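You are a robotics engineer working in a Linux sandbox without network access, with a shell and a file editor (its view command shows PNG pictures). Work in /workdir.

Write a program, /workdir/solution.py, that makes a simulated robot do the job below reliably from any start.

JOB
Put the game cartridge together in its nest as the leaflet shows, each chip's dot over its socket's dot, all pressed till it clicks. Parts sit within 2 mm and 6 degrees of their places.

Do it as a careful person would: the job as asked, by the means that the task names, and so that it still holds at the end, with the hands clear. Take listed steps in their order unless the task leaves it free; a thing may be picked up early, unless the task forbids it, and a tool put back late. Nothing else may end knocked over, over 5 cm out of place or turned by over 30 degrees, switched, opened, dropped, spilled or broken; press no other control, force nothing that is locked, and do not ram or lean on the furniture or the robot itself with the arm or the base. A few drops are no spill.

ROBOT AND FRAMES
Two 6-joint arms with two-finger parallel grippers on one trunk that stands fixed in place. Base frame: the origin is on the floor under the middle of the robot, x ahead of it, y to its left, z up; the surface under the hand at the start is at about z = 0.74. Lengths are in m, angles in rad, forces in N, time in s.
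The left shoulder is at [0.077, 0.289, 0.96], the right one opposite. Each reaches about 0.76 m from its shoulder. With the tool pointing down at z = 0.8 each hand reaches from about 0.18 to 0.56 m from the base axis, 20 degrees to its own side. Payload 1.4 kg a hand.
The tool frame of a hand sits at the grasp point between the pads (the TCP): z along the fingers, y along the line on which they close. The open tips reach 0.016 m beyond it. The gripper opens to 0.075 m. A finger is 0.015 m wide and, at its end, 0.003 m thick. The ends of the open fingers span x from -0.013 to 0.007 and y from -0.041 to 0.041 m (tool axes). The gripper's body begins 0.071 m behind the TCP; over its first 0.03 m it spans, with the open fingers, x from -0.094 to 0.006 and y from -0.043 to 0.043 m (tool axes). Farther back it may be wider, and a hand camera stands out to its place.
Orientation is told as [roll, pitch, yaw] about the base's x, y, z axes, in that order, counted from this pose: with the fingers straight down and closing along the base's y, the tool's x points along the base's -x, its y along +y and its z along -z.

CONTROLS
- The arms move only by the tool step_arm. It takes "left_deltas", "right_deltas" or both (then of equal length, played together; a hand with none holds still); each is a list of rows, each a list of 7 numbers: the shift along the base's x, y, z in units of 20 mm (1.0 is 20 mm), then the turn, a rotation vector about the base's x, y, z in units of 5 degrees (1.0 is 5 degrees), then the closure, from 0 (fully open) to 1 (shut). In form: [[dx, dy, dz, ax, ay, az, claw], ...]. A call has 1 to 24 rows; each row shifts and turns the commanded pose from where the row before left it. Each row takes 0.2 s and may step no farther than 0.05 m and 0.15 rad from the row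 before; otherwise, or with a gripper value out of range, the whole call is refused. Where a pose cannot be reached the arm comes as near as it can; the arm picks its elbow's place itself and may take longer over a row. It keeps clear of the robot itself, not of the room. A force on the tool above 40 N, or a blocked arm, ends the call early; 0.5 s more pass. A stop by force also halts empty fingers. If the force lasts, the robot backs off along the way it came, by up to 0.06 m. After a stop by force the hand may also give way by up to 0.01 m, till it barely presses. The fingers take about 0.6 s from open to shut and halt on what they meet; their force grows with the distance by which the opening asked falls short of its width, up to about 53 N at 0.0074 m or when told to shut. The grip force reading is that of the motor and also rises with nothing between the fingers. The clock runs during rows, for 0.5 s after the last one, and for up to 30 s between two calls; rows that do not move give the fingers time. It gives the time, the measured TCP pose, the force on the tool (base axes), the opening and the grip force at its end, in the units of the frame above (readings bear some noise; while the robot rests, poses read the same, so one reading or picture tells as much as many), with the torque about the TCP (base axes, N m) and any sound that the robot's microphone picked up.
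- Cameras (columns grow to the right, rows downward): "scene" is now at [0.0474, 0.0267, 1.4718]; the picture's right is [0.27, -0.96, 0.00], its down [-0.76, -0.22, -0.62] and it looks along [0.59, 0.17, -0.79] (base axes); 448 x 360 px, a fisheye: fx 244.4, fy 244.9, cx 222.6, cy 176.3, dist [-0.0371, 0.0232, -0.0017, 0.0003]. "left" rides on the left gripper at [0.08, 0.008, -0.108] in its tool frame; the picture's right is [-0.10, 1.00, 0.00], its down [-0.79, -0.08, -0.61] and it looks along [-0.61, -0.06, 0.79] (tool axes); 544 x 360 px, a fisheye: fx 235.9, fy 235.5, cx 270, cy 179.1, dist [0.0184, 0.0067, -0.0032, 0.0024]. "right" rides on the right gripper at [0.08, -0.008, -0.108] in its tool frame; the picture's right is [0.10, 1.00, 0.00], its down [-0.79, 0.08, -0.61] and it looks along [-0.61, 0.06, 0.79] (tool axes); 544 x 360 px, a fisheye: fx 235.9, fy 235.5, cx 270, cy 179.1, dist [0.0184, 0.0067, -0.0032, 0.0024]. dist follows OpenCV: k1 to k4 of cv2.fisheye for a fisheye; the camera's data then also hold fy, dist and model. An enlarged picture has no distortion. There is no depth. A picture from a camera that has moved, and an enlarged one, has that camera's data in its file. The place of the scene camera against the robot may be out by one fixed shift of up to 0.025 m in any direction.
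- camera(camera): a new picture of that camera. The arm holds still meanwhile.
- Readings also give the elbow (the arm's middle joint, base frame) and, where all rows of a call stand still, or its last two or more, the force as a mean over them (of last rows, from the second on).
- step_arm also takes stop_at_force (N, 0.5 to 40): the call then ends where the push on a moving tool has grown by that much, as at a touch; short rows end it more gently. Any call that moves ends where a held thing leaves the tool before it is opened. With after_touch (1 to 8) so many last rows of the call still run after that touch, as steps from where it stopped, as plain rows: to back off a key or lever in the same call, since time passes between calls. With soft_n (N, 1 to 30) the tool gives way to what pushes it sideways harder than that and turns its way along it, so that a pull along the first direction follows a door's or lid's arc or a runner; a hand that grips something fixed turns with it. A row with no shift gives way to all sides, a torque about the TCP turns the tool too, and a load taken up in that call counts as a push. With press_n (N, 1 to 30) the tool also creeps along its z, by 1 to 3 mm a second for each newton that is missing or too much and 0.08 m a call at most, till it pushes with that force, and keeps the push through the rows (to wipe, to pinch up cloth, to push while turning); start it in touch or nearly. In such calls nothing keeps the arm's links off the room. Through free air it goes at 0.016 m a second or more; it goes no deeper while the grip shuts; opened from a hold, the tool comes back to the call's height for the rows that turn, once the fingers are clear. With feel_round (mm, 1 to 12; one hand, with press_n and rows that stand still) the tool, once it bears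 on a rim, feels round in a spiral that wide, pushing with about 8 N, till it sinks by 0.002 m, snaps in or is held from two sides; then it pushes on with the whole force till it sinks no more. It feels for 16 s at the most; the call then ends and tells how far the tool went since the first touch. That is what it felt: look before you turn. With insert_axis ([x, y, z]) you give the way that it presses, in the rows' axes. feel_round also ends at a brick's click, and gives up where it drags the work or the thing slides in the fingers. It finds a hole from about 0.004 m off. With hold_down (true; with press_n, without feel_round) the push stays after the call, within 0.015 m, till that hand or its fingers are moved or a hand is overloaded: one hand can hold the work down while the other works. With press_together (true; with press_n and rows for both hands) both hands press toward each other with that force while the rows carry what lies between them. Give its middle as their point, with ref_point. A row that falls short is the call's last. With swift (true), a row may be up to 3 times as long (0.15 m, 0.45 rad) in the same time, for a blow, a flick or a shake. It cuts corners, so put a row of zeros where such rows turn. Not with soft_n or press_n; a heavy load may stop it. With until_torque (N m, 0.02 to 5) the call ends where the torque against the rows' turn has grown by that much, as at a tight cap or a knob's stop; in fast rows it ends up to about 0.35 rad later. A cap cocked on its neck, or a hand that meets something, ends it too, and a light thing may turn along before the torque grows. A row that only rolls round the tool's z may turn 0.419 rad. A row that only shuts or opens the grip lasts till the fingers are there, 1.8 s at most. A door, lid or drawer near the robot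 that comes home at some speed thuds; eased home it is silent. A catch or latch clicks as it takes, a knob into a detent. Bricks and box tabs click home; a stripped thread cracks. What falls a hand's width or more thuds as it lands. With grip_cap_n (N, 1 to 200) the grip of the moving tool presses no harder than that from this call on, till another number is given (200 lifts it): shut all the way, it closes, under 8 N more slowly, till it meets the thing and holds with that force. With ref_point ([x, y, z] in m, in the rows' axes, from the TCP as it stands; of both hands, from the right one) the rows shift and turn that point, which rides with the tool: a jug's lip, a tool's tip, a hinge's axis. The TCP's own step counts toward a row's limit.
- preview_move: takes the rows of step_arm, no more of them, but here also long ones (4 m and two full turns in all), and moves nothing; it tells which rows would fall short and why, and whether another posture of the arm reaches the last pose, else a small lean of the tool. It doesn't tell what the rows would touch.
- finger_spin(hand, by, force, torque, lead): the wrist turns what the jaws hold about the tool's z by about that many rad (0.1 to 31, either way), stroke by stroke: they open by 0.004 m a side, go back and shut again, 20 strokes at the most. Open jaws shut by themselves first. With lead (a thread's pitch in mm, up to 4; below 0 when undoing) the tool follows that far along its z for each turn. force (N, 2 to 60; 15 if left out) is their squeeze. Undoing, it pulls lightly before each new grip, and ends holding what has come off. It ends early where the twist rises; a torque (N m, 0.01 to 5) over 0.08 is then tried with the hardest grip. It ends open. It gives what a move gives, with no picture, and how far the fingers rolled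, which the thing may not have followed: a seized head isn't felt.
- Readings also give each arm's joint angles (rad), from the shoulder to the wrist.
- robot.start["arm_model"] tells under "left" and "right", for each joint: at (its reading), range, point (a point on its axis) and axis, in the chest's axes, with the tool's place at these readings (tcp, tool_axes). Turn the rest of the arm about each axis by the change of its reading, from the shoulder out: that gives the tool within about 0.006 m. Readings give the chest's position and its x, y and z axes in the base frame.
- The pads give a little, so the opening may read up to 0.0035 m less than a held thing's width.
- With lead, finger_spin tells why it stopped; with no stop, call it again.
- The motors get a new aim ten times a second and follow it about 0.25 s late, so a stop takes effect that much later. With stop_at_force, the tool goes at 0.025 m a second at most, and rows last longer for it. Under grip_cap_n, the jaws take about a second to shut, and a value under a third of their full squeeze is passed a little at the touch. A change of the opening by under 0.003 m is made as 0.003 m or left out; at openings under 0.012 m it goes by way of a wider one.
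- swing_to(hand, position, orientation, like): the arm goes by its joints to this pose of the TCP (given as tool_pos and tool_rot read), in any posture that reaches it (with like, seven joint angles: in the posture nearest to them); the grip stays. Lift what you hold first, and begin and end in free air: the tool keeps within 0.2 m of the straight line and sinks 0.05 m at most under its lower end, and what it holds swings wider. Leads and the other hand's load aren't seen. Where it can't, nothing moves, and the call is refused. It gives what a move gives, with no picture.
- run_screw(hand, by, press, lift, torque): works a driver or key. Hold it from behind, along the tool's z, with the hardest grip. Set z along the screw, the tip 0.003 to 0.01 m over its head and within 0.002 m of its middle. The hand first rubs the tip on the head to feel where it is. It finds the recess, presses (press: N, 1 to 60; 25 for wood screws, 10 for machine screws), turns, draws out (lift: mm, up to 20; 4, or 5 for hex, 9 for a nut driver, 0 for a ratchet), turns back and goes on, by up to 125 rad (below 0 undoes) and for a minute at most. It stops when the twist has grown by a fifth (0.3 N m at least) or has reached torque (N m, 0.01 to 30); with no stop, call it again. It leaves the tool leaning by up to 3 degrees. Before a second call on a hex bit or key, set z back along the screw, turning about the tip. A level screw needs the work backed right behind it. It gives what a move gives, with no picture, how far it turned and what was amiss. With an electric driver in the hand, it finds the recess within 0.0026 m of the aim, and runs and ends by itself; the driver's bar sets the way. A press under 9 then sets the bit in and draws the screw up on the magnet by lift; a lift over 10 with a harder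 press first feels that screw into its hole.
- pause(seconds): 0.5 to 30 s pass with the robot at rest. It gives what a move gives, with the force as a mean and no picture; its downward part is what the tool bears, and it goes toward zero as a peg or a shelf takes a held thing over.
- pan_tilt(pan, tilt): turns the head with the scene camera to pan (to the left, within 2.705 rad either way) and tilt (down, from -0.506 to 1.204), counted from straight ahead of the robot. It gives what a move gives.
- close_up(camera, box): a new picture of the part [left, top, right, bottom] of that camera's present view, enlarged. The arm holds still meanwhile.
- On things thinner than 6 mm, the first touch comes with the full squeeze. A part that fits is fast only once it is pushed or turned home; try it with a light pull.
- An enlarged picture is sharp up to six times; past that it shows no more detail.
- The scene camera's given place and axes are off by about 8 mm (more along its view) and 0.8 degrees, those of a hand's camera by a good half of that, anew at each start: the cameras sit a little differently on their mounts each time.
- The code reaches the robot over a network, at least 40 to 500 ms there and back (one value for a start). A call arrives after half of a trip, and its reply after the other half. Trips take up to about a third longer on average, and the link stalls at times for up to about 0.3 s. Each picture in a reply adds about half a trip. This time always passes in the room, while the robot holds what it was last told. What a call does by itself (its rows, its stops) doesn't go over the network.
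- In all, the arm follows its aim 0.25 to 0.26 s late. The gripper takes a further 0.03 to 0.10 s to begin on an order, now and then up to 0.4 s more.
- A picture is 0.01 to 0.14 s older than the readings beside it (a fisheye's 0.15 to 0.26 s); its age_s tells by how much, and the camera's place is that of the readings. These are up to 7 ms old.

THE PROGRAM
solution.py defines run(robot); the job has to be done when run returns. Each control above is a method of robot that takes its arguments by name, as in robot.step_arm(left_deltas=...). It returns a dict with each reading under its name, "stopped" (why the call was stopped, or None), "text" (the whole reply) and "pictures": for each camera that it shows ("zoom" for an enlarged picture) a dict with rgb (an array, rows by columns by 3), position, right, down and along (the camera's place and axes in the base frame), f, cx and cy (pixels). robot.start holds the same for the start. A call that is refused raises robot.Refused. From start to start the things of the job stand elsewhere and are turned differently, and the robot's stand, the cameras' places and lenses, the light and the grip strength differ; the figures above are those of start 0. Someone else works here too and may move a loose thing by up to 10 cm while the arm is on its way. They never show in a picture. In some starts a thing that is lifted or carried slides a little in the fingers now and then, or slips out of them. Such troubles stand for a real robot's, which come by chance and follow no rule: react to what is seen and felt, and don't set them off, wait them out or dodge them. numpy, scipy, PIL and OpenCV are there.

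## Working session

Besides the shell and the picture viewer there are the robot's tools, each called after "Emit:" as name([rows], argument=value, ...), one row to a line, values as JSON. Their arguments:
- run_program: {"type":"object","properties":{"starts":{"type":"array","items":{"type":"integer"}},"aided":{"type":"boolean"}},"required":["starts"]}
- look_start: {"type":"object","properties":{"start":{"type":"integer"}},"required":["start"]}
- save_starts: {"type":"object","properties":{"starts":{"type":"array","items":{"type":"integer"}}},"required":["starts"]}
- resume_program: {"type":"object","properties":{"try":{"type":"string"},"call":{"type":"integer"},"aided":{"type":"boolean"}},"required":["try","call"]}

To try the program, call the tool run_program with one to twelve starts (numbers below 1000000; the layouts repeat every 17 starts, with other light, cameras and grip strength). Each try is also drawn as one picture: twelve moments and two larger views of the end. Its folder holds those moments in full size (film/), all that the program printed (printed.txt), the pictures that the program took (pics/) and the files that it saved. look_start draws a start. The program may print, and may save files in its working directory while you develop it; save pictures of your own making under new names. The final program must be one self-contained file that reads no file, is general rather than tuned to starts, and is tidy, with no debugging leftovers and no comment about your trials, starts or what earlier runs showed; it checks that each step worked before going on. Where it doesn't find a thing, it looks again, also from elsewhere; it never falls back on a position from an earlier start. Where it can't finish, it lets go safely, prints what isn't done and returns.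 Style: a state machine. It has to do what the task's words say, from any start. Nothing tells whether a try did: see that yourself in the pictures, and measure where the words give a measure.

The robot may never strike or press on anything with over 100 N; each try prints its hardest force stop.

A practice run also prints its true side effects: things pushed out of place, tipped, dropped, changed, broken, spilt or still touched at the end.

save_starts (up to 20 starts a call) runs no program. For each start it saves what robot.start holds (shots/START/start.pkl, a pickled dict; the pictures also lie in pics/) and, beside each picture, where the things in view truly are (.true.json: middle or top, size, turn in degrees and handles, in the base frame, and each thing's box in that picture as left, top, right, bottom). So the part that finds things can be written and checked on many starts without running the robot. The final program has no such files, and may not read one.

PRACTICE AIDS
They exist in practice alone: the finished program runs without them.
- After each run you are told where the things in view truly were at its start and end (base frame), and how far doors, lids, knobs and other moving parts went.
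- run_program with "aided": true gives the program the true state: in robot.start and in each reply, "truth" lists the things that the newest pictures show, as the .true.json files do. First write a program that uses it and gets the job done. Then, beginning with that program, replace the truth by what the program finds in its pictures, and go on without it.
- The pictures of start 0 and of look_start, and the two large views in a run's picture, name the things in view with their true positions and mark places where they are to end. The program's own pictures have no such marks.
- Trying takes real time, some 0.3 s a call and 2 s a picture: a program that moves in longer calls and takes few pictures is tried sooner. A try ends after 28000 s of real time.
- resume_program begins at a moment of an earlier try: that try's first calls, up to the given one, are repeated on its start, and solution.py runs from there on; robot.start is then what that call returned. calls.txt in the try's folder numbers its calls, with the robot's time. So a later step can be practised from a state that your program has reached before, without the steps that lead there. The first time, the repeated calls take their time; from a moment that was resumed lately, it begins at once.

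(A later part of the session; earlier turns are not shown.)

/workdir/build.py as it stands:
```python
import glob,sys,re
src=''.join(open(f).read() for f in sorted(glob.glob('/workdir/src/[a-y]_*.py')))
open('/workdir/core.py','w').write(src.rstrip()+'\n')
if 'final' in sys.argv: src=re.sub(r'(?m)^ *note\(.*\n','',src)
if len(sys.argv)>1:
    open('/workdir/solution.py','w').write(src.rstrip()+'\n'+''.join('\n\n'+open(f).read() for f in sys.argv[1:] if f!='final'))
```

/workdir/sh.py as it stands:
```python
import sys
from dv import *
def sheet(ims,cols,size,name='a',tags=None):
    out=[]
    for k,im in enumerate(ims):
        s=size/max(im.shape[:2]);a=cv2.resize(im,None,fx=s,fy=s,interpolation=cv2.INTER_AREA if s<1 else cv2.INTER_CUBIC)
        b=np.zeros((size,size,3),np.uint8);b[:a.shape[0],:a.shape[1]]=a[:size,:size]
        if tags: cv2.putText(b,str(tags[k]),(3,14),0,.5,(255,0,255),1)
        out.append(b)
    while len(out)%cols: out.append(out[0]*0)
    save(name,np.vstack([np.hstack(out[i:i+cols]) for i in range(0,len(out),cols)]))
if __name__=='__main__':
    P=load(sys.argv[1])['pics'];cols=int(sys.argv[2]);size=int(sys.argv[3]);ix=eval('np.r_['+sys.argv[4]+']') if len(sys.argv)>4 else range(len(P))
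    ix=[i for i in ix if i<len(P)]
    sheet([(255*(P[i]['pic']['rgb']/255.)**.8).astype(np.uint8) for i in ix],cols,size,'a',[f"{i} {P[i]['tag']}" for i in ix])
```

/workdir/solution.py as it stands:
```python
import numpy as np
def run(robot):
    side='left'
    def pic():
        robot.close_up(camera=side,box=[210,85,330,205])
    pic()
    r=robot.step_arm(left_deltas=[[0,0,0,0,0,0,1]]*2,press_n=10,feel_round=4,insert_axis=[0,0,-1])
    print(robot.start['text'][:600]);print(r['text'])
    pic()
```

```bash
cd /workdir && ls runs/014_start8/pics | head; cat mont.py crop.py replay.py mat.py | head -90; python3 build.py dev.py; python3 replay.py 013_start8 293,297,299,315,317,378 3 440
```

```text
354_zoom.json
354_zoom.png
355_zoom.json
355_zoom.png
358_zoom.json
358_zoom.png
import sys,glob
from PIL import Image, ImageDraw
def mont(files,out,cols=3,size=600):
    rows=(len(files)+cols-1)//cols
    W=Image.new('RGB',(size*cols,size*rows))
    for i,p in enumerate(files):
        im=Image.open(p).convert('RGB'); s=size/max(im.size)
        im=im.resize((int(im.size[0]*s),int(im.size[1]*s)),Image.LANCZOS)
        ImageDraw.Draw(im).text((3,3),p.split('/')[-1],fill=(255,0,255))
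        W.paste(im,(size*(i%cols),size*(i//cols)))
    W.save(out)
if __name__=='__main__':
    mont(sys.argv[4:],sys.argv[1],int(sys.argv[2]),int(sys.argv[3]))
"crop.py RUN calls cols size x0 y0 x1 y1"
import sys,pickle,glob,cv2,numpy as np
from sh import sheet
run=sys.argv[1];rec=pickle.load(open(f'runs/{run}/rec.pkl','rb'))
F=sorted(glob.glob(f'runs/{run}/pics/*_zoom.png'),key=lambda f:int(f.split('/')[-1].split('_')[0]))
N=dict(zip([k+1 for k,l in enumerate(rec['log']) if l[0]=='close_up'],F));w=[n for n in eval('np.r_['+sys.argv[2]+']') if n in N]
b=list(map(int,sys.argv[5:9])) or [0,0,999,999]
sheet([(255*(cv2.imread(N[n])[b[1]:b[3],b[0]:b[2],::-1]/255.)**.7).astype(np.uint8) for n in w],int(sys.argv[3]),int(sys.argv[4]),'a',w)
"python3 replay.py RUN [first:last:step calls to draw] [cols size]"
import sys,pickle,glob,cv2,numpy as np,importlib.util
from t1 import draw
from sh import sheet
run=sys.argv[1];rec=pickle.load(open(f'runs/{run}/rec.pkl','rb'))
spec=importlib.util.spec_from_file_location('sol','solution.py');S=importlib.util.module_from_spec(spec);spec.loader.exec_module(S)
want=set(eval('np.r_['+sys.argv[2]+']').tolist()) if len(sys.argv)>2 else set();ims={}
FILES=sorted(glob.glob(f'runs/{run}/pics/*_zoom.png'),key=lambda f:int(f.split('/')[-1].split('_')[0]))
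class End(BaseException):pass
class Rep:
    replay=True;start=rec['start'];Refused=RuntimeError;k=0
    def __getattr__(s,m):
        def call(**kw):
            if s.k>=len(rec['log']) or (want and s.k>max(want)): raise End
            mm,_,r=rec['log'][s.k];s.k+=1
            if mm!=m: print('diverged',s.k,m,mm);raise End
            r=dict(r);r['pictures']={c:{**p,'rgb':cv2.imread(FILES.pop(0))[...,::-1].copy()} for c,p in r['pictures'].items()}
            return r
        return call
def hook(b,v):
    if S.STATE['n'] in want:
        e=b.landmarks(v);sets=[e.points[v.clear(v.project(e.points))]]+[b.edges_of(v,p.shape,p.pose).points for p in b.parts if p.pose is not None and not p.measured]
        ims[S.STATE['n']]=draw(v,sets if 'raw' not in sys.argv else [])
S.STATE['draw']=hook
try:S.run(Rep())
except End:pass
if ims: sheet(list(ims.values()),int(sys.argv[3]) if len(sys.argv)>3 else 4,int(sys.argv[4]) if len(sys.argv)>4 else 480,'a',list(ims))
import sys,pickle,glob,cv2,numpy as np,importlib.util,io,contextlib
from t1 import draw
from sh import sheet
def replay(run,hook,last=9999,sol='solution.py'):
    rec=pickle.load(open(f'runs/{run}/rec.pkl','rb'))
    spec=importlib.util.spec_from_file_location('sol',sol);S=importlib.util.module_from_spec(spec);spec.loader.exec_module(S)
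    FILES=sorted(glob.glob(f'runs/{run}/pics/*_zoom.png'),key=lambda f:int(f.split('/')[-1].split('_')[0]))
    class End(BaseException):pass
    class Rep:
        start=rec['start'];Refused=RuntimeError;k=0
        def __getattr__(s,m):
            def call(**kw):
                if s.k>=min(last,len(rec['log'])): raise End
                mm,_,r=rec['log'][s.k];s.k+=1
                if mm!=m: raise End
                r=dict(r);r['pictures']={c:{**p,'rgb':cv2.imread(FILES.pop(0))[...,::-1].copy()} for c,p in r['pictures'].items()}
                return r
            return call
    S.STATE['draw']=lambda b,v:hook(S,b,v)
    with contextlib.redirect_stdout(io.StringIO()):
        try:S.run(Rep())
        except End:pass
if __name__=='__main__':
    run=sys.argv[1];out={}
    def hook(S,b,v):
        if v.registered: out[S.STATE['n']]=dict(rgb=v.rgb,camera=v.camera.copy(),f=v.focal,mid=v.middle,cov=v.covered.copy(),parts=[(p.pose,p.measured) for p in b.parts])
    replay(run,hook)
    pickle.dump(out,open(f'/tmp/views_{run}.pkl','wb'));print(run,len(out))
[0 0s] STATE survey None
[5 5s]   reg q 0.93 1083 [-0.32  0.28  1.3  -0.    0.24  0.04] sd [15. 15. 15.]
[6 5s] STATE calibrate None
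[8 11s] mount 0.91
[9 11s]   reg q 0.93 743 [ 22.08 -14.44  -9.64  -6.95   0.15   3.32] sd [23.8 24.1 18.6]
[13 22s] mount 0.82
[14 22s]   reg q 0.82 1030 [15.13  7.76  1.47  0.78  0.45 -0.64] sd [23.4 22.9 13.8]
[14 22s] STATE next_part None
[14 22s] STATE locate board
[16 25s]   reg q 0.9 18 [-1.74 -3.33  0.23 -0.15  0.06 -0.28] sd [3.4 2.  1.7]
[16 25s] seek 12 0.86 [ 35.28 140.1   12.05 179.97   0.02]
[16 25s] STATE plan board
[16 25s] route left 51.0 89.97 -0.0 True [ 0.   0.  11.5] -90.0
[16 25s] STATE pick board
[18 30s]   reg q 0.83 916 [ 0.38 -0.77  0.15  0.26  0.3  -0.35] sd [4.4 3.8 4.2]
[20 32s]   reg q 0.87 877 [ 0.26 -0.23  1.25  0.05 -0.09  0.16] sd [1.1 1.  1. ]
[20 32s] steer [-2.51 -0.15 -2.87  0.16  0.43 -0.24] 1.94
[22 33s]   reg q 0.87 865 [ 0.23  2.23 -0.8  -0.1   0.07  0.33] sd [1.  0.9 0.9]
[22 33s] steer [-1.62 -1.99 -2.18 -0.54  0.27 -0.36] 1.66
[24 34s]   reg q 0.86 874 [ 0.03  0.25 -0.15  0.05  0.03  0.16] sd [1.  0.9 0.9]
[24 34s] steer [-0.4   0.26 -2.07 -0.48  0.23  1.03] 0.85
[26 36s]   reg q 0.85 873 [-0.57 -2.13  1.11  0.01 -0.02 -0.42] sd [1.  0.9 1. ]
[26 36s] steer [-0.65  1.14 -3.21 -0.21  0.46  0.38] 5.89
[28 38s]   reg q 0.86 868 [-1.1   0.43 -1.08 -0.04  0.24  0.03] sd [1.  0.9 0.9]
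[28 38s] steer [ 1.5   0.6   1.42 -0.45  0.46 -0.22] 2.81
[30 39s]   reg q 0.88 858 [ 0.58 -0.13 -0.16  0.21 -0.09  0.04] sd [1.  0.9 0.9]
[30 39s] steer [-2.53 -0.59  0.61  1.04  1.31 -0.34] 2.15
[32 40s]   reg q 0.86 874 [ 2.23  0.19  0.18 -0.02 -0.38  0.14] sd [1.  0.9 0.9]
[32 40s] steer [-1.04  1.27 -0.15  1.83  0.95 -0.02] 1.32
[34 41s]   reg q 0.86 869 [-1.2   0.66  0.25 -0.16  0.19  0.08] sd [1.  0.9 0.9]
[34 41s] steer [ 2.74  0.74 -0.04  1.64  0.38  0.91] 2.01
[36 43s]   reg q 0.86 870 [-0.44  0.03  0.02 -0.02  0.06 -0.11] sd [1.  0.9 0.9]
[36 43s] steer [ 0.98  0.74 -0.06  1.66  0.65  0.19] 1.06
[37 44s] closed 50.2 [ 0.51 -0.71 -0.16 -1.38 -0.94  0.1 ]
[38 44s]   reg q 0.35 7 [ 0.18  0.18  0.2   0.01 -0.03  0.02] sd [1.  0.9 0.9]
[38 44s] watch 0.88 603 [ 0.27  0.   -0.05  0.07 -0.27  0.24]
[40 46s]   reg q 1.0 20 [ 0.31  0.19  0.26  0.01 -0.06  0.04] sd [1.4 1.3 1.3]
[40 46s] watch 0.9 603 [ 0.11  0.   -0.22 -0.02  0.14  0.02]
[40 46s] STATE carry board
[44 54s]   reg q 0.7 449 [ 3.4   0.08 -1.92 -0.88  0.11  0.39] sd [6.6 7.2 6.6]
[45 54s]   reg q 0.8 374 [-0.18  0.08  0.16  0.2   0.08 -0.19] sd [0.9 1.  1. ]
[45 54s] watch 0.87 603 [ 0.13  0.   -0.26  0.    0.23  0.02]
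[45 54s] STATE insert board
[47 57s]   reg q 0.77 352 [ 0.12  0.64 -0.11  0.17 -0.01 -0.08] sd [0.9 1.  1. ]
[47 57s] watch 0.86 603 [ 0.13  0.   -0.27 -0.02  0.22  0.02]
[49 58s]   reg q 0.78 398 [-0.69 -1.31  0.68  0.23 -0.08 -0.19] sd [0.9 1.  1. ]
[49 58s] watch 0.82 603 [ 0.11 -0.01 -0.18  0.03  0.27  0.01]
[49 58s] steer [ 0.08  0.23 -3.16 -0.08  0.04  0.05] 3.56
[51 60s]   reg q 0.79 363 [ 0.46  0.88  0.36 -0.02  0.    0.12] sd [0.9 1.  0.9]
[51 60s] watch 0.85 603 [ 0.12  0.01 -0.21 -0.08  0.25 -0.01]
[51 60s] steer [-2.05  1.5  -0.79  0.1   0.61  0.03] 5.52
[53 61s]   reg q 0.82 387 [ 0.26 -0.17 -1.2  -0.02  0.02 -0.  ] sd [0.9 1.  0.9]
[53 61s] watch 0.83 603 [ 0.11  0.01 -0.2  -0.04  0.22  0.  ]
[53 61s] steer [-0.67  0.68 -0.63 -0.06  0.2   0.04] 1.75
[55 62s]   reg q 0.83 389 [ 0.05 -0.02  0.    0.    0.01 -0.06] sd [0.9 1.  0.9]
[55 62s] watch 0.83 603 [ 0.1  -0.01 -0.16 -0.    0.21 -0.01]
[55 62s] steer [-0.39  0.71 -0.59 -0.04  0.17 -0.31] 1.69
[57 64s]   reg q 0.81 391 [-0.18 -0.29 -0.02 -0.07  0.04  0.02] sd [0.9 1.  0.9]
[57 64s] watch 0.84 603 [ 0.11  0.   -0.19 -0.06  0.22 -0.02]
[57 64s] steer [-0.7   0.23 -0.82 -0.22  0.33 -0.34] 1.31
[59 65s]   reg q 0.82 380 [ 0.54 -0.13  0.01 -0.02 -0.11 -0.03] sd [0.9 1.  0.9]
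[59 65s] watch 0.83 603 [ 0.09  0.01 -0.16 -0.07  0.19 -0.01]
[59 65s] steer [ 0.03 -0.   -0.85 -0.25  0.24 -0.71] 1.92
[61 66s]   reg q 0.81 395 [-0.24  0.82  0.04 -0.01  0.09  0.27] sd [0.9 1.  0.9]
[61 66s] watch 0.83 603 [ 0.1   0.   -0.19 -0.04  0.21 -0.02]
[61 66s] steer [ 0.34 -0.34 -0.99 -0.34  0.09 -0.3 ] 2.39
[63 67s]   reg q 0.8 393 [-0.01 -0.06  0.02 -0.    0.   -0.01] sd [0.9 1.  0.9]
[63 67s] watch 0.83 603 [ 0.1   0.   -0.18 -0.04  0.2  -0.02]
[63 67s] steer [ 0.26 -0.28 -1.01 -0.33  0.08 -0.17] 2.1
[65 69s]   reg q 0.8 389 [ 0.48 -0.35 -0.02 -0.05 -0.09 -0.03] sd [0.9 1.  0.9]
[65 69s] watch 0.87 603 [ 0.1   0.   -0.18 -0.03  0.2  -0.02]
[65 69s] steer [ 0.21 -0.45 -1.09 -0.4  -0.05  0.43] 2.56
[67 70s]   reg q 0.77 381 [-0.64 -1.13  0.14  0.21 -0.1  -0.31] sd [0.9 1.  0.9]
[67 70s] watch 0.85 603 [ 0.13 -0.   -0.21  0.01  0.35  0.01]
[67 70s] steer [ 1.43  1.81  0.08  0.86 -0.99  0.97] 6.2
[69 71s]   reg q 0.77 394 [-0.69 -0.01 -0.12 -0.16  0.2   0.01] sd [0.9 1.  0.9]
[69 71s] watch 0.88 603 [ 0.11  0.01 -0.2  -0.04  0.21  0.  ]
[69 71s] steer [ 0.71 -0.07 -0.29  0.53 -0.62  0.51] 2.41
[71 73s]   reg q 0.77 417 [ 0.33  0.83  0.81  0.05 -0.02  0.15] sd [0.9 1.  0.9]
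[71 73s] watch 0.85 603 [ 0.1   0.01 -0.19 -0.04  0.2   0.  ]
[71 73s] landed [-0.89  0.49  4.11 -0.5   0.71 -0.47] 3.15 2.8
[73 75s]   reg q 0.81 349 [ 0.14 -0.12 -1.89  0.04  0.04 -0.02] sd [0.9 1.  0.9]
[73 75s] watch 0.88 603 [ 0.13 -0.01 -0.22  0.06  0.26  0.02]
[75 76s]   reg q 0.72 377 [-0.25  1.48  0.63  0.03  0.15  0.02] sd [0.9 1.  1. ]
[75 76s] watch 0.84 603 [ 0.1   0.01 -0.19 -0.1   0.18 -0.02]
[75 76s] steer [-0.36  0.3  -4.58  0.28  0.34 -0.22] 4.45
[77 78s]   reg q 0.72 396 [ 0.44 -0.58  1.44 -0.05 -0.12  0.06] sd [0.9 1.  0.9]
[77 78s] watch 0.83 603 [ 0.09 -0.01 -0.15  0.01  0.19 -0.03]
[77 78s] steer [-0.06  0.1   0.54  0.16 -0.03 -0.23] 1.04
[79 80s]   reg q 0.7 470 [ 0.57 -0.39  0.41 -0.05 -0.12  0.04] sd [0.9 1.  0.9]
[79 80s] watch 0.87 603 [ 0.12  0.   -0.22 -0.03  0.24 -0.02]
[79 80s] landed [ 0.35 -0.27  3.87 -0.12 -0.06  0.26] 2.17 4.6
[81 83s] STATE inspect board
[82 83s]   reg q 0.75 610 [-1.03 -0.37 -2.67  0.13  0.29 -0.14] sd [0.9 1.  1. ]
[82 83s] rest 0.91 [-0.22  0.16  0.41  0.03 -0.05  0.11] False
[82 83s] STATE next_part board
[82 83s] STATE locate game chip
[85 87s]   reg q 0.93 116 [ 2.    3.67  0.97  0.29 -0.29 -0.02] sd [2.4 2.5 3.1]
[85 87s] seek 12 0.74 [  50.14 -125.09   10.21   -0.23    0.01]
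[85 87s] STATE plan game chip
[85 87s] route left 40.4 -0.23 20.0 True [13.27  8.19 14.1 ] 0.11
[85 87s] STATE pick game chip
[87 90s]   reg q 0.77 822 [-0.81 -1.63 -0.7  -0.06 -0.15 -0.01] sd [2.8 3.2 3.6]
[89 92s]   reg q 0.76 761 [-2.21 -2.12  0.45  0.07  0.02 -0.31] sd [1.  1.1 1.2]
[89 92s] steer [ 2.01  0.47 -1.08 -0.04 -0.14  0.02] 1.11
[91 93s]   reg q 0.76 747 [-0.39 -0.38 -1.8  -0.06  0.13  0.12] sd [1.  1.1 1.2]
[91 93s] steer [ 0.5   0.46 -0.11 -0.15  0.3   0.18] 0.42
[93 95s]   reg q 0.75 709 [ 0.8  -0.18  2.15  0.06 -0.27 -0.13] sd [1.  1.1 1.2]
[93 95s] steer [-1.19  0.3  -3.47  0.02  0.44  0.18] 6.34
[95 97s]   reg q 0.75 705 [ 0.03  0.94 -1.37  0.06  0.13  0.09] sd [1.  1.1 1.2]
[95 97s] steer [-1.12  0.49 -3.18  0.08  0.46 -0.31] 5.82
[97 98s]   reg q 0.75 704 [ 0.61  0.25  0.95 -0.08 -0.06  0.07] sd [1.  1.1 1.2]
[97 98s] steer [-1.12  0.62 -3.06  0.17  0.44 -0.49] 5.61
[99 99s]   reg q 0.74 700 [-0.27  0.17 -0.27  0.03  0.06 -0.  ] sd [1.  1.1 1.2]
[99 99s] steer [-0.64  0.27 -1.03  0.13  0.38 -0.48] 1.93
[101 100s]   reg q 0.78 715 [-0.21 -0.06 -1.25  0.16 -0.04  0.08] sd [1.  1.1 1.2]
[101 100s] steer [-1.23 -1.44 -0.15  1.53 -0.96  0.87] 1.44
[103 102s]   reg q 0.74 698 [ 0.61  0.97  0.02 -0.12  0.1   0.1 ] sd [1.  1.1 1.2]
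[103 102s] steer [-0.69 -0.34 -0.37  0.73 -0.27  0.3 ] 0.86
[104 104s] closed 39.5 [ 1.58 -1.22  2.57 -0.81 -0.03 -0.38]
[105 104s]   reg q 0.94 101 [ 0.65  1.06  0.2  -0.02  0.04  0.15] sd [1.  1.1 1.2]
[107 105s]   reg q 0.91 111 [-0.52 -1.04 -0.78 -0.13  0.1  -0.08] sd [1.  1.1 1.2]
[107 105s] STATE carry game chip
[110 110s]   reg q 0.79 1369 [-1.93 -1.26  0.74  0.06 -0.28 -0.13] sd [3.9 3.2 3.9]
[111 110s]   reg q 0.78 1117 [-0.06 -0.22 -0.05  0.02  0.01  0.05] sd [1. 1. 1.]
[111 110s] STATE insert game chip
[113 112s]   reg q 0.84 974 [-0.62 -0.54  1.25 -0.02 -0.01 -0.08] sd [1. 1. 1.]
[115 113s]   reg q 0.82 928 [ 0.44 -0.13  0.63 -0.12 -0.07  0.04] sd [1. 1. 1.]
[115 113s] steer [-0.83 -0.7  -0.59 -0.24 -0.46 -0.15] 2.56
[117 114s]   reg q 0.81 935 [ 0.09  0.89 -0.89  0.1   0.05  0.05] sd [1. 1. 1.]
[117 114s] steer [-0.93 -0.82 -0.55 -0.25 -0.46  0.05] 2.94
[119 116s]   reg q 0.81 947 [ 0.24  0.13  0.08  0.02 -0.05  0.06] sd [1. 1. 1.]
[119 116s] steer [-0.42  0.41 -0.55  0.08 -0.64  0.54] 1.16
[121 117s]   reg q 0.8 948 [-0.32 -0.95  0.04 -0.13  0.03 -0.09] sd [1. 1. 1.]
[121 117s] steer [-0.29  0.55 -0.6   0.03 -0.67  1.06] 1.57
[123 118s]   reg q 0.8 947 [ 0.04  0.04  0.03 -0.02  0.   -0.01] sd [1. 1. 1.]
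[123 118s] steer [-0.34  0.12 -0.63 -0.12 -0.67  1.56] 1.56
[125 120s]   reg q 0.8 946 [ 0.05  0.11  0.05  0.03 -0.01 -0.08] sd [1. 1. 1.]
[125 120s] steer [-0.38  0.22 -0.68 -0.05 -0.66  1.37] 1.43
[127 121s]   reg q 0.81 949 [ 0.07  0.04  0.07  0.01 -0.01 -0.04] sd [1. 1. 1.]
[127 121s] steer [-0.44  0.49 -0.75  0.07 -0.65  1.03] 1.47
[129 122s]   reg q 0.8 948 [ 0.08 -0.05  0.04 -0.02 -0.01  0.04] sd [1. 1. 1.]
[129 122s] steer [-0.53  0.5  -0.78  0.08 -0.64  1.04] 1.53
[131 124s]   reg q 0.8 947 [ 0.04 -0.06  0.02 -0.04 -0.    0.08] sd [1. 1. 1.]
[131 124s] steer [-0.57  0.16 -0.81 -0.06 -0.63  1.44] 1.6
[133 125s]   reg q 0.8 945 [ 0.2   0.58  0.01  0.08 -0.01 -0.08] sd [1. 1. 1.]
[133 125s] steer [-0.58  0.3  -0.82  0.   -0.62  1.21] 1.47
[135 127s]   reg q 0.75 913 [ 0.23 -0.16  0.63 -0.25 -0.09  0.06] sd [1. 1. 1.]
[135 127s] landed [ 1.16 -0.32  3.48 -0.2   0.45 -1.23] 28.87 2.15
[137 129s]   reg q 0.77 1043 [-0.73  0.39 -1.86  0.08  0.21  0.01] sd [1. 1. 1.]
[139 130s]   reg q 0.8 935 [ 1.72  1.36  1.79 -0.01 -0.24  0.13] sd [1. 1. 1.]
[139 130s] steer [-1.09 -0.25 -2.17 -0.04 -0.   -0.1 ] 1.93
[141 132s]   reg q 0.79 949 [-0.41  0.23 -0.92  0.15  0.08 -0.02] sd [1. 1. 1.]
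[141 132s] steer [-0.82  0.1  -2.07  0.11 -0.1  -0.04] 1.07
[143 134s]   reg q 0.72 916 [ 0.15 -0.84  0.73 -0.23 -0.06 -0.05] sd [1. 1. 1.]
[143 134s] landed [ 1.35 -0.32  3.2  -0.12 -0.    0.06] 26.23 2.01
[145 135s]   reg q 0.76 1040 [-0.37  0.2  -1.36  0.03  0.14 -0.01] sd [1. 1. 1.]
[147 137s]   reg q 0.76 939 [ 0.36  0.59  0.99 -0.03 -0.05  0.11] sd [1. 1. 1.]
[147 137s] steer [ 1.55 -0.75 -1.49 -0.19  0.12 -0.05] 5.84
[149 139s]   reg q 0.77 944 [-0.48  0.16 -0.51  0.02  0.09 -0.01] sd [1. 1. 1.]
[149 139s] steer [ 0.87 -0.37 -1.59 -0.11  0.24 -0.04] 4.0
[151 140s]   reg q 0.77 945 [-0.73 -0.69 -0.82  0.04  0.1  -0.12] sd [1. 1. 1.]
[151 140s] steer [-0.26  0.19 -1.86  0.02  0.5  -0.03] 1.32
[153 141s]   reg q 0.78 945 [ 0.41 -0.76  0.99  0.02 -0.18 -0.14] sd [1. 1. 1.]
[153 141s] steer [-0.56  0.57 -1.98  0.16  0.53 -0.29] 1.11
< truncated lines 248-301 >
...98s]   reg q 0.77 993 [-0.38 -0.93 -1.23 -0.01 -0.01 -0.13] sd [0.9 1.  1. ]
[210 198s] steer [ 1.52 -1.38  4.5  -0.79 -0.37  0.35] 1.97
[212 199s]   reg q 0.78 996 [-0.18 -0.91  0.5  -0.04 -0.11 -0.12] sd [0.9 1.  1. ]
[212 199s] steer [ 1.19 -0.95  2.29 -0.73 -0.3  -0.13] 1.24
[214 200s]   reg q 0.78 988 [-0.24  0.27 -0.4   0.07  0.06 -0.  ] sd [0.9 1.  1. ]
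[214 200s] steer [-1.16  1.26  0.88 -0.26  0.21 -0.17] 1.05
[216 202s]   reg q 0.77 967 [-0.97  0.17 -0.3   0.19  0.09 -0.13] sd [1.  1.  1.1]
[216 202s] steer [ 1.13 -0.12  2.9  -0.05 -0.19  0.14] 5.33
[218 204s]   reg q 0.78 971 [ 0.56 -0.36 -0.45 -0.13 -0.05  0.06] sd [0.9 1.  1. ]
[218 204s] steer [ 1.16 -0.42  2.69 -0.18 -0.15  0.32] 4.96
[220 205s]   reg q 0.78 978 [ 1.28  0.07  0.61 -0.16 -0.15  0.22] sd [0.9 1.  1. ]
[220 205s] steer [ 1.19 -0.64  0.16 -0.27 -0.24  0.57] 0.95
[221 206s] closed 15.2 [-0.05 -0.46  2.19  0.07  0.03 -0.57]
[222 206s]   reg q 0.85 213 [-0.3   0.26 -0.14  0.01  0.1   0.04] sd [0.9 1.  1. ]
[222 206s] watch 0.89 143 [-0.43 -0.02 -0.02  0.01 -0.64 -0.1 ]
[224 208s]   reg q 0.87 232 [ 0.02  0.13 -0.77  0.01  0.04 -0.02] sd [0.9 1.  1.1]
[224 208s] watch 0.91 144 [ 0.02 -0.   -0.02  0.   -0.27 -0.04]
[224 208s] STATE carry save chip
[228 217s]   reg q 0.68 1390 [-2.52 -1.67  1.64  0.69  0.29 -0.48] sd [8.5 7.1 7.6]
[229 217s]   reg q 0.74 1210 [ 0.42  0.04 -0.04 -0.18  0.18  0.33] sd [1.  0.9 0.9]
[229 217s] watch 0.96 144 [ 0.04 -0.02 -0.02  0.01 -0.18  0.03]
[229 217s] STATE insert save chip
[231 219s]   reg q 0.74 1181 [-0.18  0.42  0.23  0.02  0.09 -0.05] sd [1.  0.9 0.9]
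[231 219s] watch 0.95 144 [ 0.03 -0.02 -0.02 -0.   -0.26  0.06]
[233 220s]   reg q 0.71 1150 [0.54 1.36 0.12 0.02 0.07 0.3 ] sd [1.  0.9 0.9]
[233 220s] watch 0.94 144 [-0.02 -0.02 -0.04  0.01 -0.46  0.05]
[233 220s] steer [ 0.61 -1.53 -1.75 -0.24 -0.08 -0.03] 5.68
[235 222s]   reg q 0.73 1131 [ 0.34 -0.09  0.05 -0.03 -0.01  0.02] sd [1.  0.9 0.9]
[235 222s] watch 0.94 144 [-0.01 -0.02 -0.04  0.   -0.43  0.07]
[235 222s] steer [ 0.39 -0.32 -2.09  0.16 -0.14 -0.02] 3.7
[237 223s]   reg q 0.75 1129 [-0.06 -0.27  0.12  0.01 -0.01 -0.24] sd [1.  0.9 0.9]
[237 223s] watch 0.94 144 [-0.02 -0.03 -0.04  0.01 -0.47  0.06]
[237 223s] steer [-1.3   0.26 -2.3   0.22 -0.09 -1.5 ] 1.66
[239 224s]   reg q 0.73 1129 [ 0.29 -0.23  0.14 -0.13  0.05  0.24] sd [1.  0.9 0.9]
[239 224s] watch 0.94 144 [-0.01 -0.03 -0.05  0.01 -0.44  0.05]
[239 224s] steer [-1.45  0.49 -2.44  0.37 -0.13 -1.58] 1.86
[241 226s]   reg q 0.74 1128 [-0.26  0.07 -0.68  0.01  0.12  0.04] sd [1.  0.9 0.9]
[241 226s] watch 0.94 144 [-0.02 -0.03 -0.05  0.01 -0.46  0.06]
[241 226s] steer [-1.06  0.56 -2.56  0.38 -0.12 -0.98] 1.36
[243 227s]   reg q 0.74 1139 [ 0.1  -0.03  0.08 -0.01  0.01  0.01] sd [1.  0.9 0.9]
[243 227s] watch 0.94 144 [-0.02 -0.03 -0.05  0.01 -0.46  0.07]
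[243 227s] steer [-0.85  0.59 -2.64  0.39 -0.13 -0.58] 1.47
[245 228s]   reg q 0.74 1139 [ 0.02  0.83 -0.14  0.06  0.05  0.02] sd [1.  0.9 0.9]
[245 228s] watch 0.94 144 [-0.01 -0.03 -0.04  0.01 -0.43  0.07]
[245 228s] steer [-1.18  0.66 -2.74  0.38 -0.14 -0.89] 1.44
[247 230s]   reg q 0.73 1128 [ 0.83 -0.38  1.31 -0.09 -0.18 -0.01] sd [1.  0.9 0.9]
[247 230s] watch 0.94 144 [-0.04 -0.03 -0.06  0.01 -0.59  0.08]
[247 230s] steer [ 0.49  0.15  2.69  0.01 -0.82 -0.87] 2.52
[249 231s]   reg q 0.73 1119 [-0.5   0.72 -0.39 -0.    0.15  0.18] sd [1.  0.9 0.9]
[249 231s] watch 0.92 144 [-0.03 -0.03 -0.05 -0.   -0.52  0.07]
[249 231s] steer [ 0.54 -1.25  3.09 -0.43 -0.66 -0.26] 3.06
[251 232s]   reg q 0.73 1122 [ 0.39 -0.53  0.08 -0.   -0.12 -0.1 ] sd [1.  0.9 0.9]
[251 232s] watch 0.94 144 [-0.03 -0.02 -0.05  0.01 -0.56  0.07]
[251 232s] steer [ 1.49  0.06  2.57  0.03 -0.8   0.54] 1.84
[253 233s]   reg q 0.73 1126 [-0.09  0.63 -0.69  0.07  0.06 -0.04] sd [1.  0.9 0.9]
[253 233s] watch 0.94 144 [-0.03 -0.02 -0.05  0.01 -0.57  0.09]
[253 233s] steer [ 1.14  0.32  2.46 -0.   -0.77  0.12] 2.01
[255 235s]   reg q 0.7 1107 [ 0.07 -0.61  1.32 -0.11 -0.06 -0.05] sd [1.  0.9 0.9]
[255 235s] watch 0.92 144 [-0.03 -0.03 -0.05  0.01 -0.56  0.08]
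[255 235s] landed [-0.33 -0.13  1.29 -0.06  0.7  -0.05] 0.4 5.27
[257 239s] STATE inspect save chip
[258 239s]   reg q 0.7 1110 [-0.82 -0.32 -1.49 -0.    0.22 -0.1 ] sd [1.  0.9 1. ]
[258 239s] rest 0.76 [-0.22 -0.21  1.55  0.51  0.2  -0.13] False
[258 239s] STATE press save chip
[260 241s]   reg q 0.71 1268 [ 1.23  0.83  1.39 -0.2  -0.18  0.34] sd [1.2 1.1 1.1]
[262 243s]   reg q 0.69 1156 [-0.68 -0.29  0.61 -0.02 -0.03 -0.16] sd [1.1 0.9 0.9]
[262 243s] steer [ 1.43 -1.75 -0.67  0.05 -0.02  0.24] 1.3
[264 245s]   reg q 0.7 1208 [-0.48  0.04 -1.35  0.04  0.07 -0.18] sd [1.  0.9 0.9]
[264 245s] steer [ 0.75 -1.52  0.28 -0.47  0.03 -1.65] 0.88
[268 250s] TEXT heard: snap
[268 250s] bore 22 [-0.9, 1.0, 21.6]
[270 253s] STATE inspect save chip
[271 253s]   reg q 0.69 1270 [ 0.99  0.54 -0.12  0.03 -0.25  0.03] sd [1.7 1.6 1.6]
[271 253s] rest 0.83 [-0.06  0.05  0.46  0.45  0.02 -0.  ] True
[271 253s] STATE next_part save chip
[271 253s] STATE locate lock chip
[273 256s]   reg q 0.76 1131 [ 1.17 -0.11 -1.06  0.57 -0.34  0.18] sd [1.6 1.5 1.3]
[273 256s] seek 12 0.85 [ -89.93 -124.75   10.2  -179.55    0.  ]
[273 256s] STATE plan lock chip
[273 256s] route left 20.1 0.45 -0.0 True [-13.19 -11.36  14.1 ] -89.89
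[273 256s] STATE pick lock chip
[275 260s]   reg q 0.75 1593 [ 1.28 -0.89  0.44 -0.55 -0.33  0.05] sd [2.7 2.6 2.7]
[277 262s]   reg q 0.74 1210 [-0.68  1.11  0.1   0.17  0.07 -0.08] sd [1. 1. 1.]
[277 262s] steer [ 0.72  1.66 -0.98  0.03  0.36  1.41] 1.3
[279 263s]   reg q 0.75 1282 [-0.3  -0.88 -0.18 -0.07 -0.1  -0.11] sd [1.  0.9 0.9]
[279 263s] steer [-1.26  0.05 -0.25 -0.48  0.87  4.18] 1.58
[281 264s]   reg q 0.74 1071 [-0.81 -0.98 -0.08  0.17 -0.24 -0.54] sd [1.  0.9 0.9]
[281 264s] steer [ 2.24  1.01 -1.16 -0.61 -0.22  2.18] 1.56
[283 266s]   reg q 0.75 1027 [-0.04  0.35  0.06  0.01  0.07  0.16] sd [1.  0.9 0.9]
[283 266s] steer [-1.12 -1.19 -1.21 -0.62 -0.29  0.22] 1.08
[285 268s]   reg q 0.78 851 [ 1.8   1.45  0.42  0.02 -0.11  0.28] sd [1.  0.9 0.9]
[285 268s] steer [-2.22  1.02 -2.04  0.03  0.14  0.19] 3.98
[287 269s]   reg q 0.76 639 [-1.61 -1.59 -0.46 -0.03  0.05 -0.28] sd [1.  0.9 0.9]
[287 269s] steer [ 2.24 -2.    1.97 -0.64 -0.51 -0.8 ] 4.07
[289 270s]   reg q 0.76 688 [-0.23 -0.38  0.11 -0.08  0.09  0.24] sd [1.  0.9 0.9]
[289 270s] steer [ 1.2  -1.43  1.35 -0.48 -0.36 -0.19] 2.74
[291 272s]   reg q 0.8 643 [-0.21  0.28 -0.06  0.23 -0.14 -0.11] sd [1.  0.9 0.9]
[291 272s] steer [-1.8  -0.99  0.29  1.39 -1.22 -0.41] 1.49
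[293 273s]   reg q 0.77 649 [ 1.83  1.37  0.1  -0.11  0.04  0.37] sd [1.  0.9 0.9]
[293 273s] steer [-1.88 -0.22  0.25  1.58 -1.18 -0.05] 1.39
[295 274s]   reg q 0.81 613 [ 0.52 -0.35 -0.13 -0.04 -0.15 -0.16] sd [1.  0.9 0.9]
[295 274s] steer [ 0.11 -0.23  0.04  1.36 -1.5   0.07] 0.83
[296 276s] closed 19.8 [ 0.29 -0.24 -0.09 -1.43  1.41  0.1 ]
[297 276s]   reg q 0.99 144 [-0.52  0.14 -0.17  0.04  0.08 -0.  ] sd [1.  0.9 0.9]
[297 276s] watch 0.46 87 [-0.14  0.07 -0.   -0.03 -0.04  0.05]
[299 278s]   reg q 0.91 168 [-0.84 -0.53 -1.2   0.03  0.08 -0.07] sd [1.  0.9 1. ]
[299 278s] watch 0.49 86 [-0.02  0.03 -0.01 -0.03 -0.06  0.05]
[299 278s] STATE carry lock chip
[302 284s]   reg q 0.7 1670 [-2.29 -2.28 -0.59 -1.3   0.49 -0.06] sd [4.4 4.7 4.5]
[303 284s]   reg q 0.75 1541 [ 0.23  0.23  0.25 -0.02  0.02 -0.18] sd [0.9 1.  0.9]
[303 284s] watch 0.48 87 [ 0.02  0.02  0.02 -0.   -0.02 -0.  ]
[303 284s] STATE insert lock chip
[305 286s]   reg q 0.76 1481 [1.07 2.23 1.12 0.03 0.01 0.31] sd [0.9 1.  0.9]
[305 286s] watch 0.45 87 [ 0.02  0.01  0.01 -0.01 -0.02  0.02]
[307 288s]   reg q 0.76 1406 [ 0.53  0.15  0.23 -0.01 -0.03  0.01] sd [0.9 1.  0.9]
[307 288s] watch 0.46 87 [ 0.01  0.01  0.01 -0.03 -0.    0.04]
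[307 288s] steer [-1.54 -0.18 -1.66  0.01  0.   -0.27] 2.83
[309 289s]   reg q 0.76 1417 [ 0.12  0.13 -0.47  0.16 -0.03 -0.15] sd [0.9 1.  0.9]
[309 289s] watch 0.47 87 [ 0.01  0.01  0.   -0.02  0.01  0.03]
[309 289s] steer [-0.64  0.78 -1.25  0.3  -0.2  -0.81] 1.43
[311 290s]   reg q 0.78 1398 [-0.25 -0.47 -0.11 -0.07  0.06  0.02] sd [0.9 1.  0.9]
[311 290s] watch 0.48 87 [ 0.01 -0.    0.01 -0.02  0.01  0.03]
[311 290s] steer [-0.14  0.95 -1.22  0.28 -0.18 -1.4 ] 2.0
[313 292s]   reg q 0.77 1409 [-1.26 -0.94 -0.05 -0.07  0.18  0.04] sd [0.9 1.  0.9]
[313 292s] watch 0.48 87 [ 0.01  0.    0.01 -0.02  0.    0.03]
[313 292s] steer [-0.21  0.8  -1.27  0.22 -0.14 -1.44] 1.62
[315 293s]   reg q 0.78 1398 [ 0.64 -0.2   0.46 -0.04 -0.12  0.07] sd [0.9 1.  0.9]
[315 293s] watch 0.46 87 [ 0.01  0.01  0.01 -0.01  0.02  0.01]
[315 293s] steer [-0.57  0.6  -1.33  0.18 -0.13 -1.12] 1.04
[317 295s]   reg q 0.76 1394 [ 0.55  0.03  0.61  0.04 -0.1  -0.03] sd [0.9 1.  0.9]
[317 295s] watch 0.45 87 [-0.02  0.01 -0.01  0.   -0.02 -0.01]
[317 295s] landed [ 0.27 -0.5   3.13 -0.16  0.27  1.12] 7.02 3.09
[319 297s]   reg q 0.76 1445 [-0.89  0.76 -2.66  0.21  0.24 -0.1 ] sd [0.9 1.  0.9]
[319 297s] watch 0.47 87 [-0.01  0.   -0.01  0.   -0.06  0.  ]
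[321 298s]   reg q 0.77 1407 [-0.15  0.8   0.83 -0.05  0.08  0.21] sd [0.9 1.  0.9]
[321 298s] watch 0.46 87 [ 0.02 -0.    0.01 -0.01  0.01  0.01]
[321 298s] steer [-1.53 -0.41 -2.15  0.03  0.37 -0.19] 3.09
[323 300s]   reg q 0.78 1412 [ 1.23 -0.58  0.32 -0.02 -0.26 -0.22] sd [0.9 1.  0.9]
[323 300s] watch 0.47 87 [ 0.03  0.    0.01 -0.01  0.03  0.01]
[323 300s] steer [-1.67  0.65 -1.97  0.33  0.37 -0.43] 2.48
[325 301s]   reg q 0.78 1406 [-0.85  0.17 -0.17  0.05  0.14  0.04] sd [0.9 1.  0.9]
[325 301s] watch 0.49 87 [ 0.01  0.01  0.   -0.02  0.02  0.03]
[325 301s] steer [-0.99  0.83 -1.99  0.35  0.44 -1.31] 1.44
[327 302s]   reg q 0.76 1424 [ 0.11  0.13  0.08  0.03 -0.04  0.02] sd [0.9 1.  0.9]
[327 302s] watch 0.51 87 [ 0.01  0.    0.01 -0.01  0.    0.02]
[327 302s] steer [-0.68  0.86 -2.02  0.38  0.45 -1.73] 1.47
[329 304s]   reg q 0.78 1408 [-0.24 -0.16 -0.03 -0.05  0.02  0.14] sd [0.9 1.  0.9]
[329 304s] watch 0.49 87 [ 0.01  0.01  0.01 -0.02  0.01  0.03]
[329 304s] steer [-0.76  0.86 -2.04  0.37  0.46 -1.58] 1.43
[331 305s]   reg q 0.77 1422 [ 0.28  0.34  0.02  0.01 -0.02  0.01] sd [0.9 1.  0.9]
[331 305s] watch 0.47 87 [ 0.01  0.01  0.   -0.02  0.01  0.03]
[331 305s] steer [-0.97  0.9  -2.06  0.36  0.48 -1.36] 1.52
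[333 306s]   reg q 0.77 1419 [-0.16 -0.4   0.02 -0.   -0.01 -0.13] sd [0.9 1.  0.9]
[333 306s] watch 0.48 87 [ 0.01  0.01  0.   -0.02  0.01  0.03]
[333 306s] steer [-0.8   0.93 -2.08  0.36  0.49 -1.57] 1.52
[335 308s]   reg q 0.78 1404 [ 0.21 -0.2   0.24 -0.05 -0.05  0.09] sd [0.9 1.  0.9]
[335 308s] watch 0.49 87 [ 0.01  0.    0.   -0.02  0.02  0.03]
[335 308s] steer [-0.88  0.92 -2.12  0.37  0.48 -1.43] 1.49
[337 310s]   reg q 0.75 1415 [-0.07 -0.85  0.83 -0.02 -0.06 -0.12] sd [0.9 1.  0.9]
[337 310s] watch 0.46 87 [-0.03  0.01 -0.01  0.01 -0.05 -0.01]
[337 310s] landed [-0.31 -0.25  3.05 -0.35 -0.28  1.46] 5.32 4.44
[339 312s]   reg q 0.74 1470 [-0.54  0.26 -2.14  0.06  0.17  0.  ] sd [0.9 1.  0.9]
[339 312s] watch 0.45 86 [-0.01  0.01 -0.01  0.   -0.05  0.  ]
[341 313s]   reg q 0.76 1414 [ 0.56  0.76  1.46 -0.09 -0.04  0.18] sd [0.9 1.  0.9]
[341 313s] watch 0.46 87 [-0.01 -0.01 -0.01  0.   -0.03 -0.  ]
[341 313s] steer [ 1.52 -1.92 -2.13 -0.13 -0.19  0.02] 8.48
[343 314s]   reg q 0.78 1401 [-0.25  0.39 -0.52  0.14  0.06 -0.19] sd [0.9 1.  0.9]
[343 314s] watch 0.49 87 [ 0.02  0.    0.01 -0.02  0.02  0.02]
[343 314s] steer [-1.72  0.75 -1.46  0.39  0.85 -1.25] 3.21
[345 316s]   reg q 0.78 1411 [-0.05 -0.51 -0.01 -0.   -0.03 -0.1 ] sd [0.9 1.  0.9]
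[345 316s] watch 0.49 87 [ 0.03  0.    0.02 -0.02  0.02  0.03]
[345 316s] steer [-0.77  0.91 -1.41  0.41  0.92 -2.63] 2.09
[347 317s]   reg q 0.78 1423 [-0.15 -0.15 -0.02 -0.04  0.02  0.07] sd [0.9 1.  0.9]
[347 317s] watch 0.46 87 [ 0.02 -0.    0.01 -0.02  0.01  0.03]
[347 317s] steer [-0.61  0.64 -1.52  0.32  1.01 -3.1 ] 1.77
[349 318s]   reg q 0.78 1419 [-0.03  0.01  0.08 -0.01 -0.01  0.15] sd [0.9 1.  0.9]
[349 318s] watch 0.48 87 [ 0.02  0.    0.01 -0.01  0.02  0.01]
[349 318s] steer [-0.85  0.61 -1.6   0.32  1.   -2.93] 1.78
[351 320s]   reg q 0.78 1422 [ 0.16 -0.04  0.04  0.01 -0.03 -0.1 ] sd [0.9 1.  0.9]
[351 320s] watch 0.47 87 [ 0.02 -0.    0.01 -0.01  0.02  0.02]
[351 320s] steer [-0.7   0.68 -1.63  0.31  1.04 -3.21] 1.85
[353 321s]   reg q 0.78 1420 [-0.02 -0.07  0.06 -0.02 -0.01  0.11] sd [0.9 1.  0.9]
[353 321s] watch 0.46 87 [ 0.01  0.01  0.   -0.02  0.02  0.02]
[353 321s] steer [-0.91  0.74 -1.71  0.33  1.05 -3.03] 1.94
[355 322s]   reg q 0.78 1426 [ 0.82  0.07 -0.   -0.03 -0.11 -0.1 ] sd [0.9 1.  0.9]
[355 322s] watch 0.48 87 [ 0.01 -0.   -0.   -0.02  0.02  0.04]
[355 322s] steer [-0.69  0.8  -1.75  0.3   1.08 -3.37] 2.01
[357 324s]   reg q 0.78 1424 [ 0.1  -0.45  0.09 -0.03 -0.07  0.02] sd [0.9 1.  0.9]
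[357 324s] watch 0.48 87 [ 0.01 -0.01 -0.   -0.02  0.01  0.03]
[357 324s] steer [-0.68  0.72 -1.86  0.32  1.01 -3.17] 1.84
[359 325s]   reg q 0.78 1420 [-0.34  0.15 -0.16  0.03  0.04  0.1 ] sd [0.9 1.  0.9]
[359 325s] watch 0.51 87 [ 0.   -0.   -0.   -0.03  0.02  0.04]
[359 325s] steer [-1.04  0.75 -1.91  0.3   1.01 -2.74] 1.88
[361 326s]   reg q 0.77 1429 [-0.24  0.24  0.1   0.06  0.05 -0.12] sd [0.9 1.  0.9]
[361 326s] watch 0.48 87 [ 0.01  0.    0.   -0.02  0.04  0.03]
[361 326s] steer [-0.59  0.52 -2.    0.23  0.96 -2.92] 1.68
[363 328s]   reg q 0.75 1413 [ 0.77 -0.6   0.98 -0.13 -0.14  0.03] sd [0.9 1.  0.9]
[363 328s] watch 0.48 87 [-0.02 -0.01 -0.02  0.01 -0.02 -0.02]
[363 328s] landed [ 0.13 -0.27  3.07 -0.15 -0.74  2.99] 5.34 5.19
[365 330s]   reg q 0.76 1452 [-0.89 -0.57 -1.62  0.04  0.14 -0.1 ] sd [0.9 1.  0.9]
[365 330s] watch 0.47 87 [-0.02  0.01 -0.01 -0.   -0.06  0.01]
[367 332s]   reg q 0.76 1407 [ 0.92  1.5   1.94  0.05 -0.11  0.24] sd [0.9 1.  0.9]
[367 332s] watch 0.48 87 [-0.02  0.01 -0.01 -0.02 -0.06  0.04]
[367 332s] steer [-0.51 -0.53 -0.89 -0.01  0.05 -0.07] 1.98
[369 333s]   reg q 0.77 1408 [-0.08 -0.26 -0.89  0.05  0.03 -0.05] sd [0.9 1.  0.9]
[369 333s] watch 0.47 87 [ 0.02 -0.    0.01 -0.02  0.02  0.02]
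[369 333s] steer [-0.22  0.74 -0.47  0.32 -0.22  0.43] 1.6
[371 334s]   reg q 0.76 1411 [-0.65 -0.65 -0.19 -0.13  0.16 -0.08] sd [0.9 1.  0.9]
[371 334s] watch 0.49 87 [ 0.01 -0.    0.01 -0.01  0.01  0.01]
[371 334s] steer [ 0.03  0.93 -0.42  0.3  -0.2   0.21] 2.14
[373 336s]   reg q 0.77 1411 [-0.36 -0.72  0.02 -0.04  0.04 -0.17] sd [0.9 1.  0.9]
[373 336s] watch 0.46 87 [ 0.01 -0.    0.01 -0.01 -0.    0.02]
[373 336s] steer [-0.05  0.44 -0.56  0.21 -0.14 -0.07] 0.89
[375 338s]   reg q 0.77 1397 [ 0.54 -0.17  0.96 -0.01 -0.1   0.  ] sd [0.9 1.  0.9]
[375 338s] watch 0.51 87 [-0.02  0.   -0.01 -0.01 -0.03  0.02]
[375 338s] landed [ 0.02 -0.5   3.18 -0.22  0.18  0.08] 7.19 3.33
[377 341s] STATE inspect lock chip
[378 341s]   reg q 0.8 1518 [-0.02  1.2  -2.19  0.09  0.15  0.26] sd [0.9 1.  0.9]
[378 341s] rest 0.88 [ 0.07 -1.59  3.7  -1.57  0.14 -7.95] False
[378 341s] TROUBLE it is not in its seat
[378 341s] STATE locate lock chip
```

```bash
cd /workdir && sed -i 's/^try:S.run(Rep())/import io,contextlib\ntry:\n    with contextlib.redirect_stdout(sys.stdout if "loud" in sys.argv else io.StringIO()): S.run(Rep())/' replay.py && tail -6 replay.py && python3 replay.py 013_start8 103,105,107,295,297,317 3 480
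```

```text
S.STATE['draw']=hook
import io,contextlib
try:
    with contextlib.redirect_stdout(sys.stdout if "loud" in sys.argv else io.StringIO()): S.run(Rep())
except End:pass
if ims: sheet(list(ims.values()),int(sys.argv[3]) if len(sys.argv)>3 else 4,int(sys.argv[4]) if len(sys.argv)>4 else 480,'a',list(ims))
```

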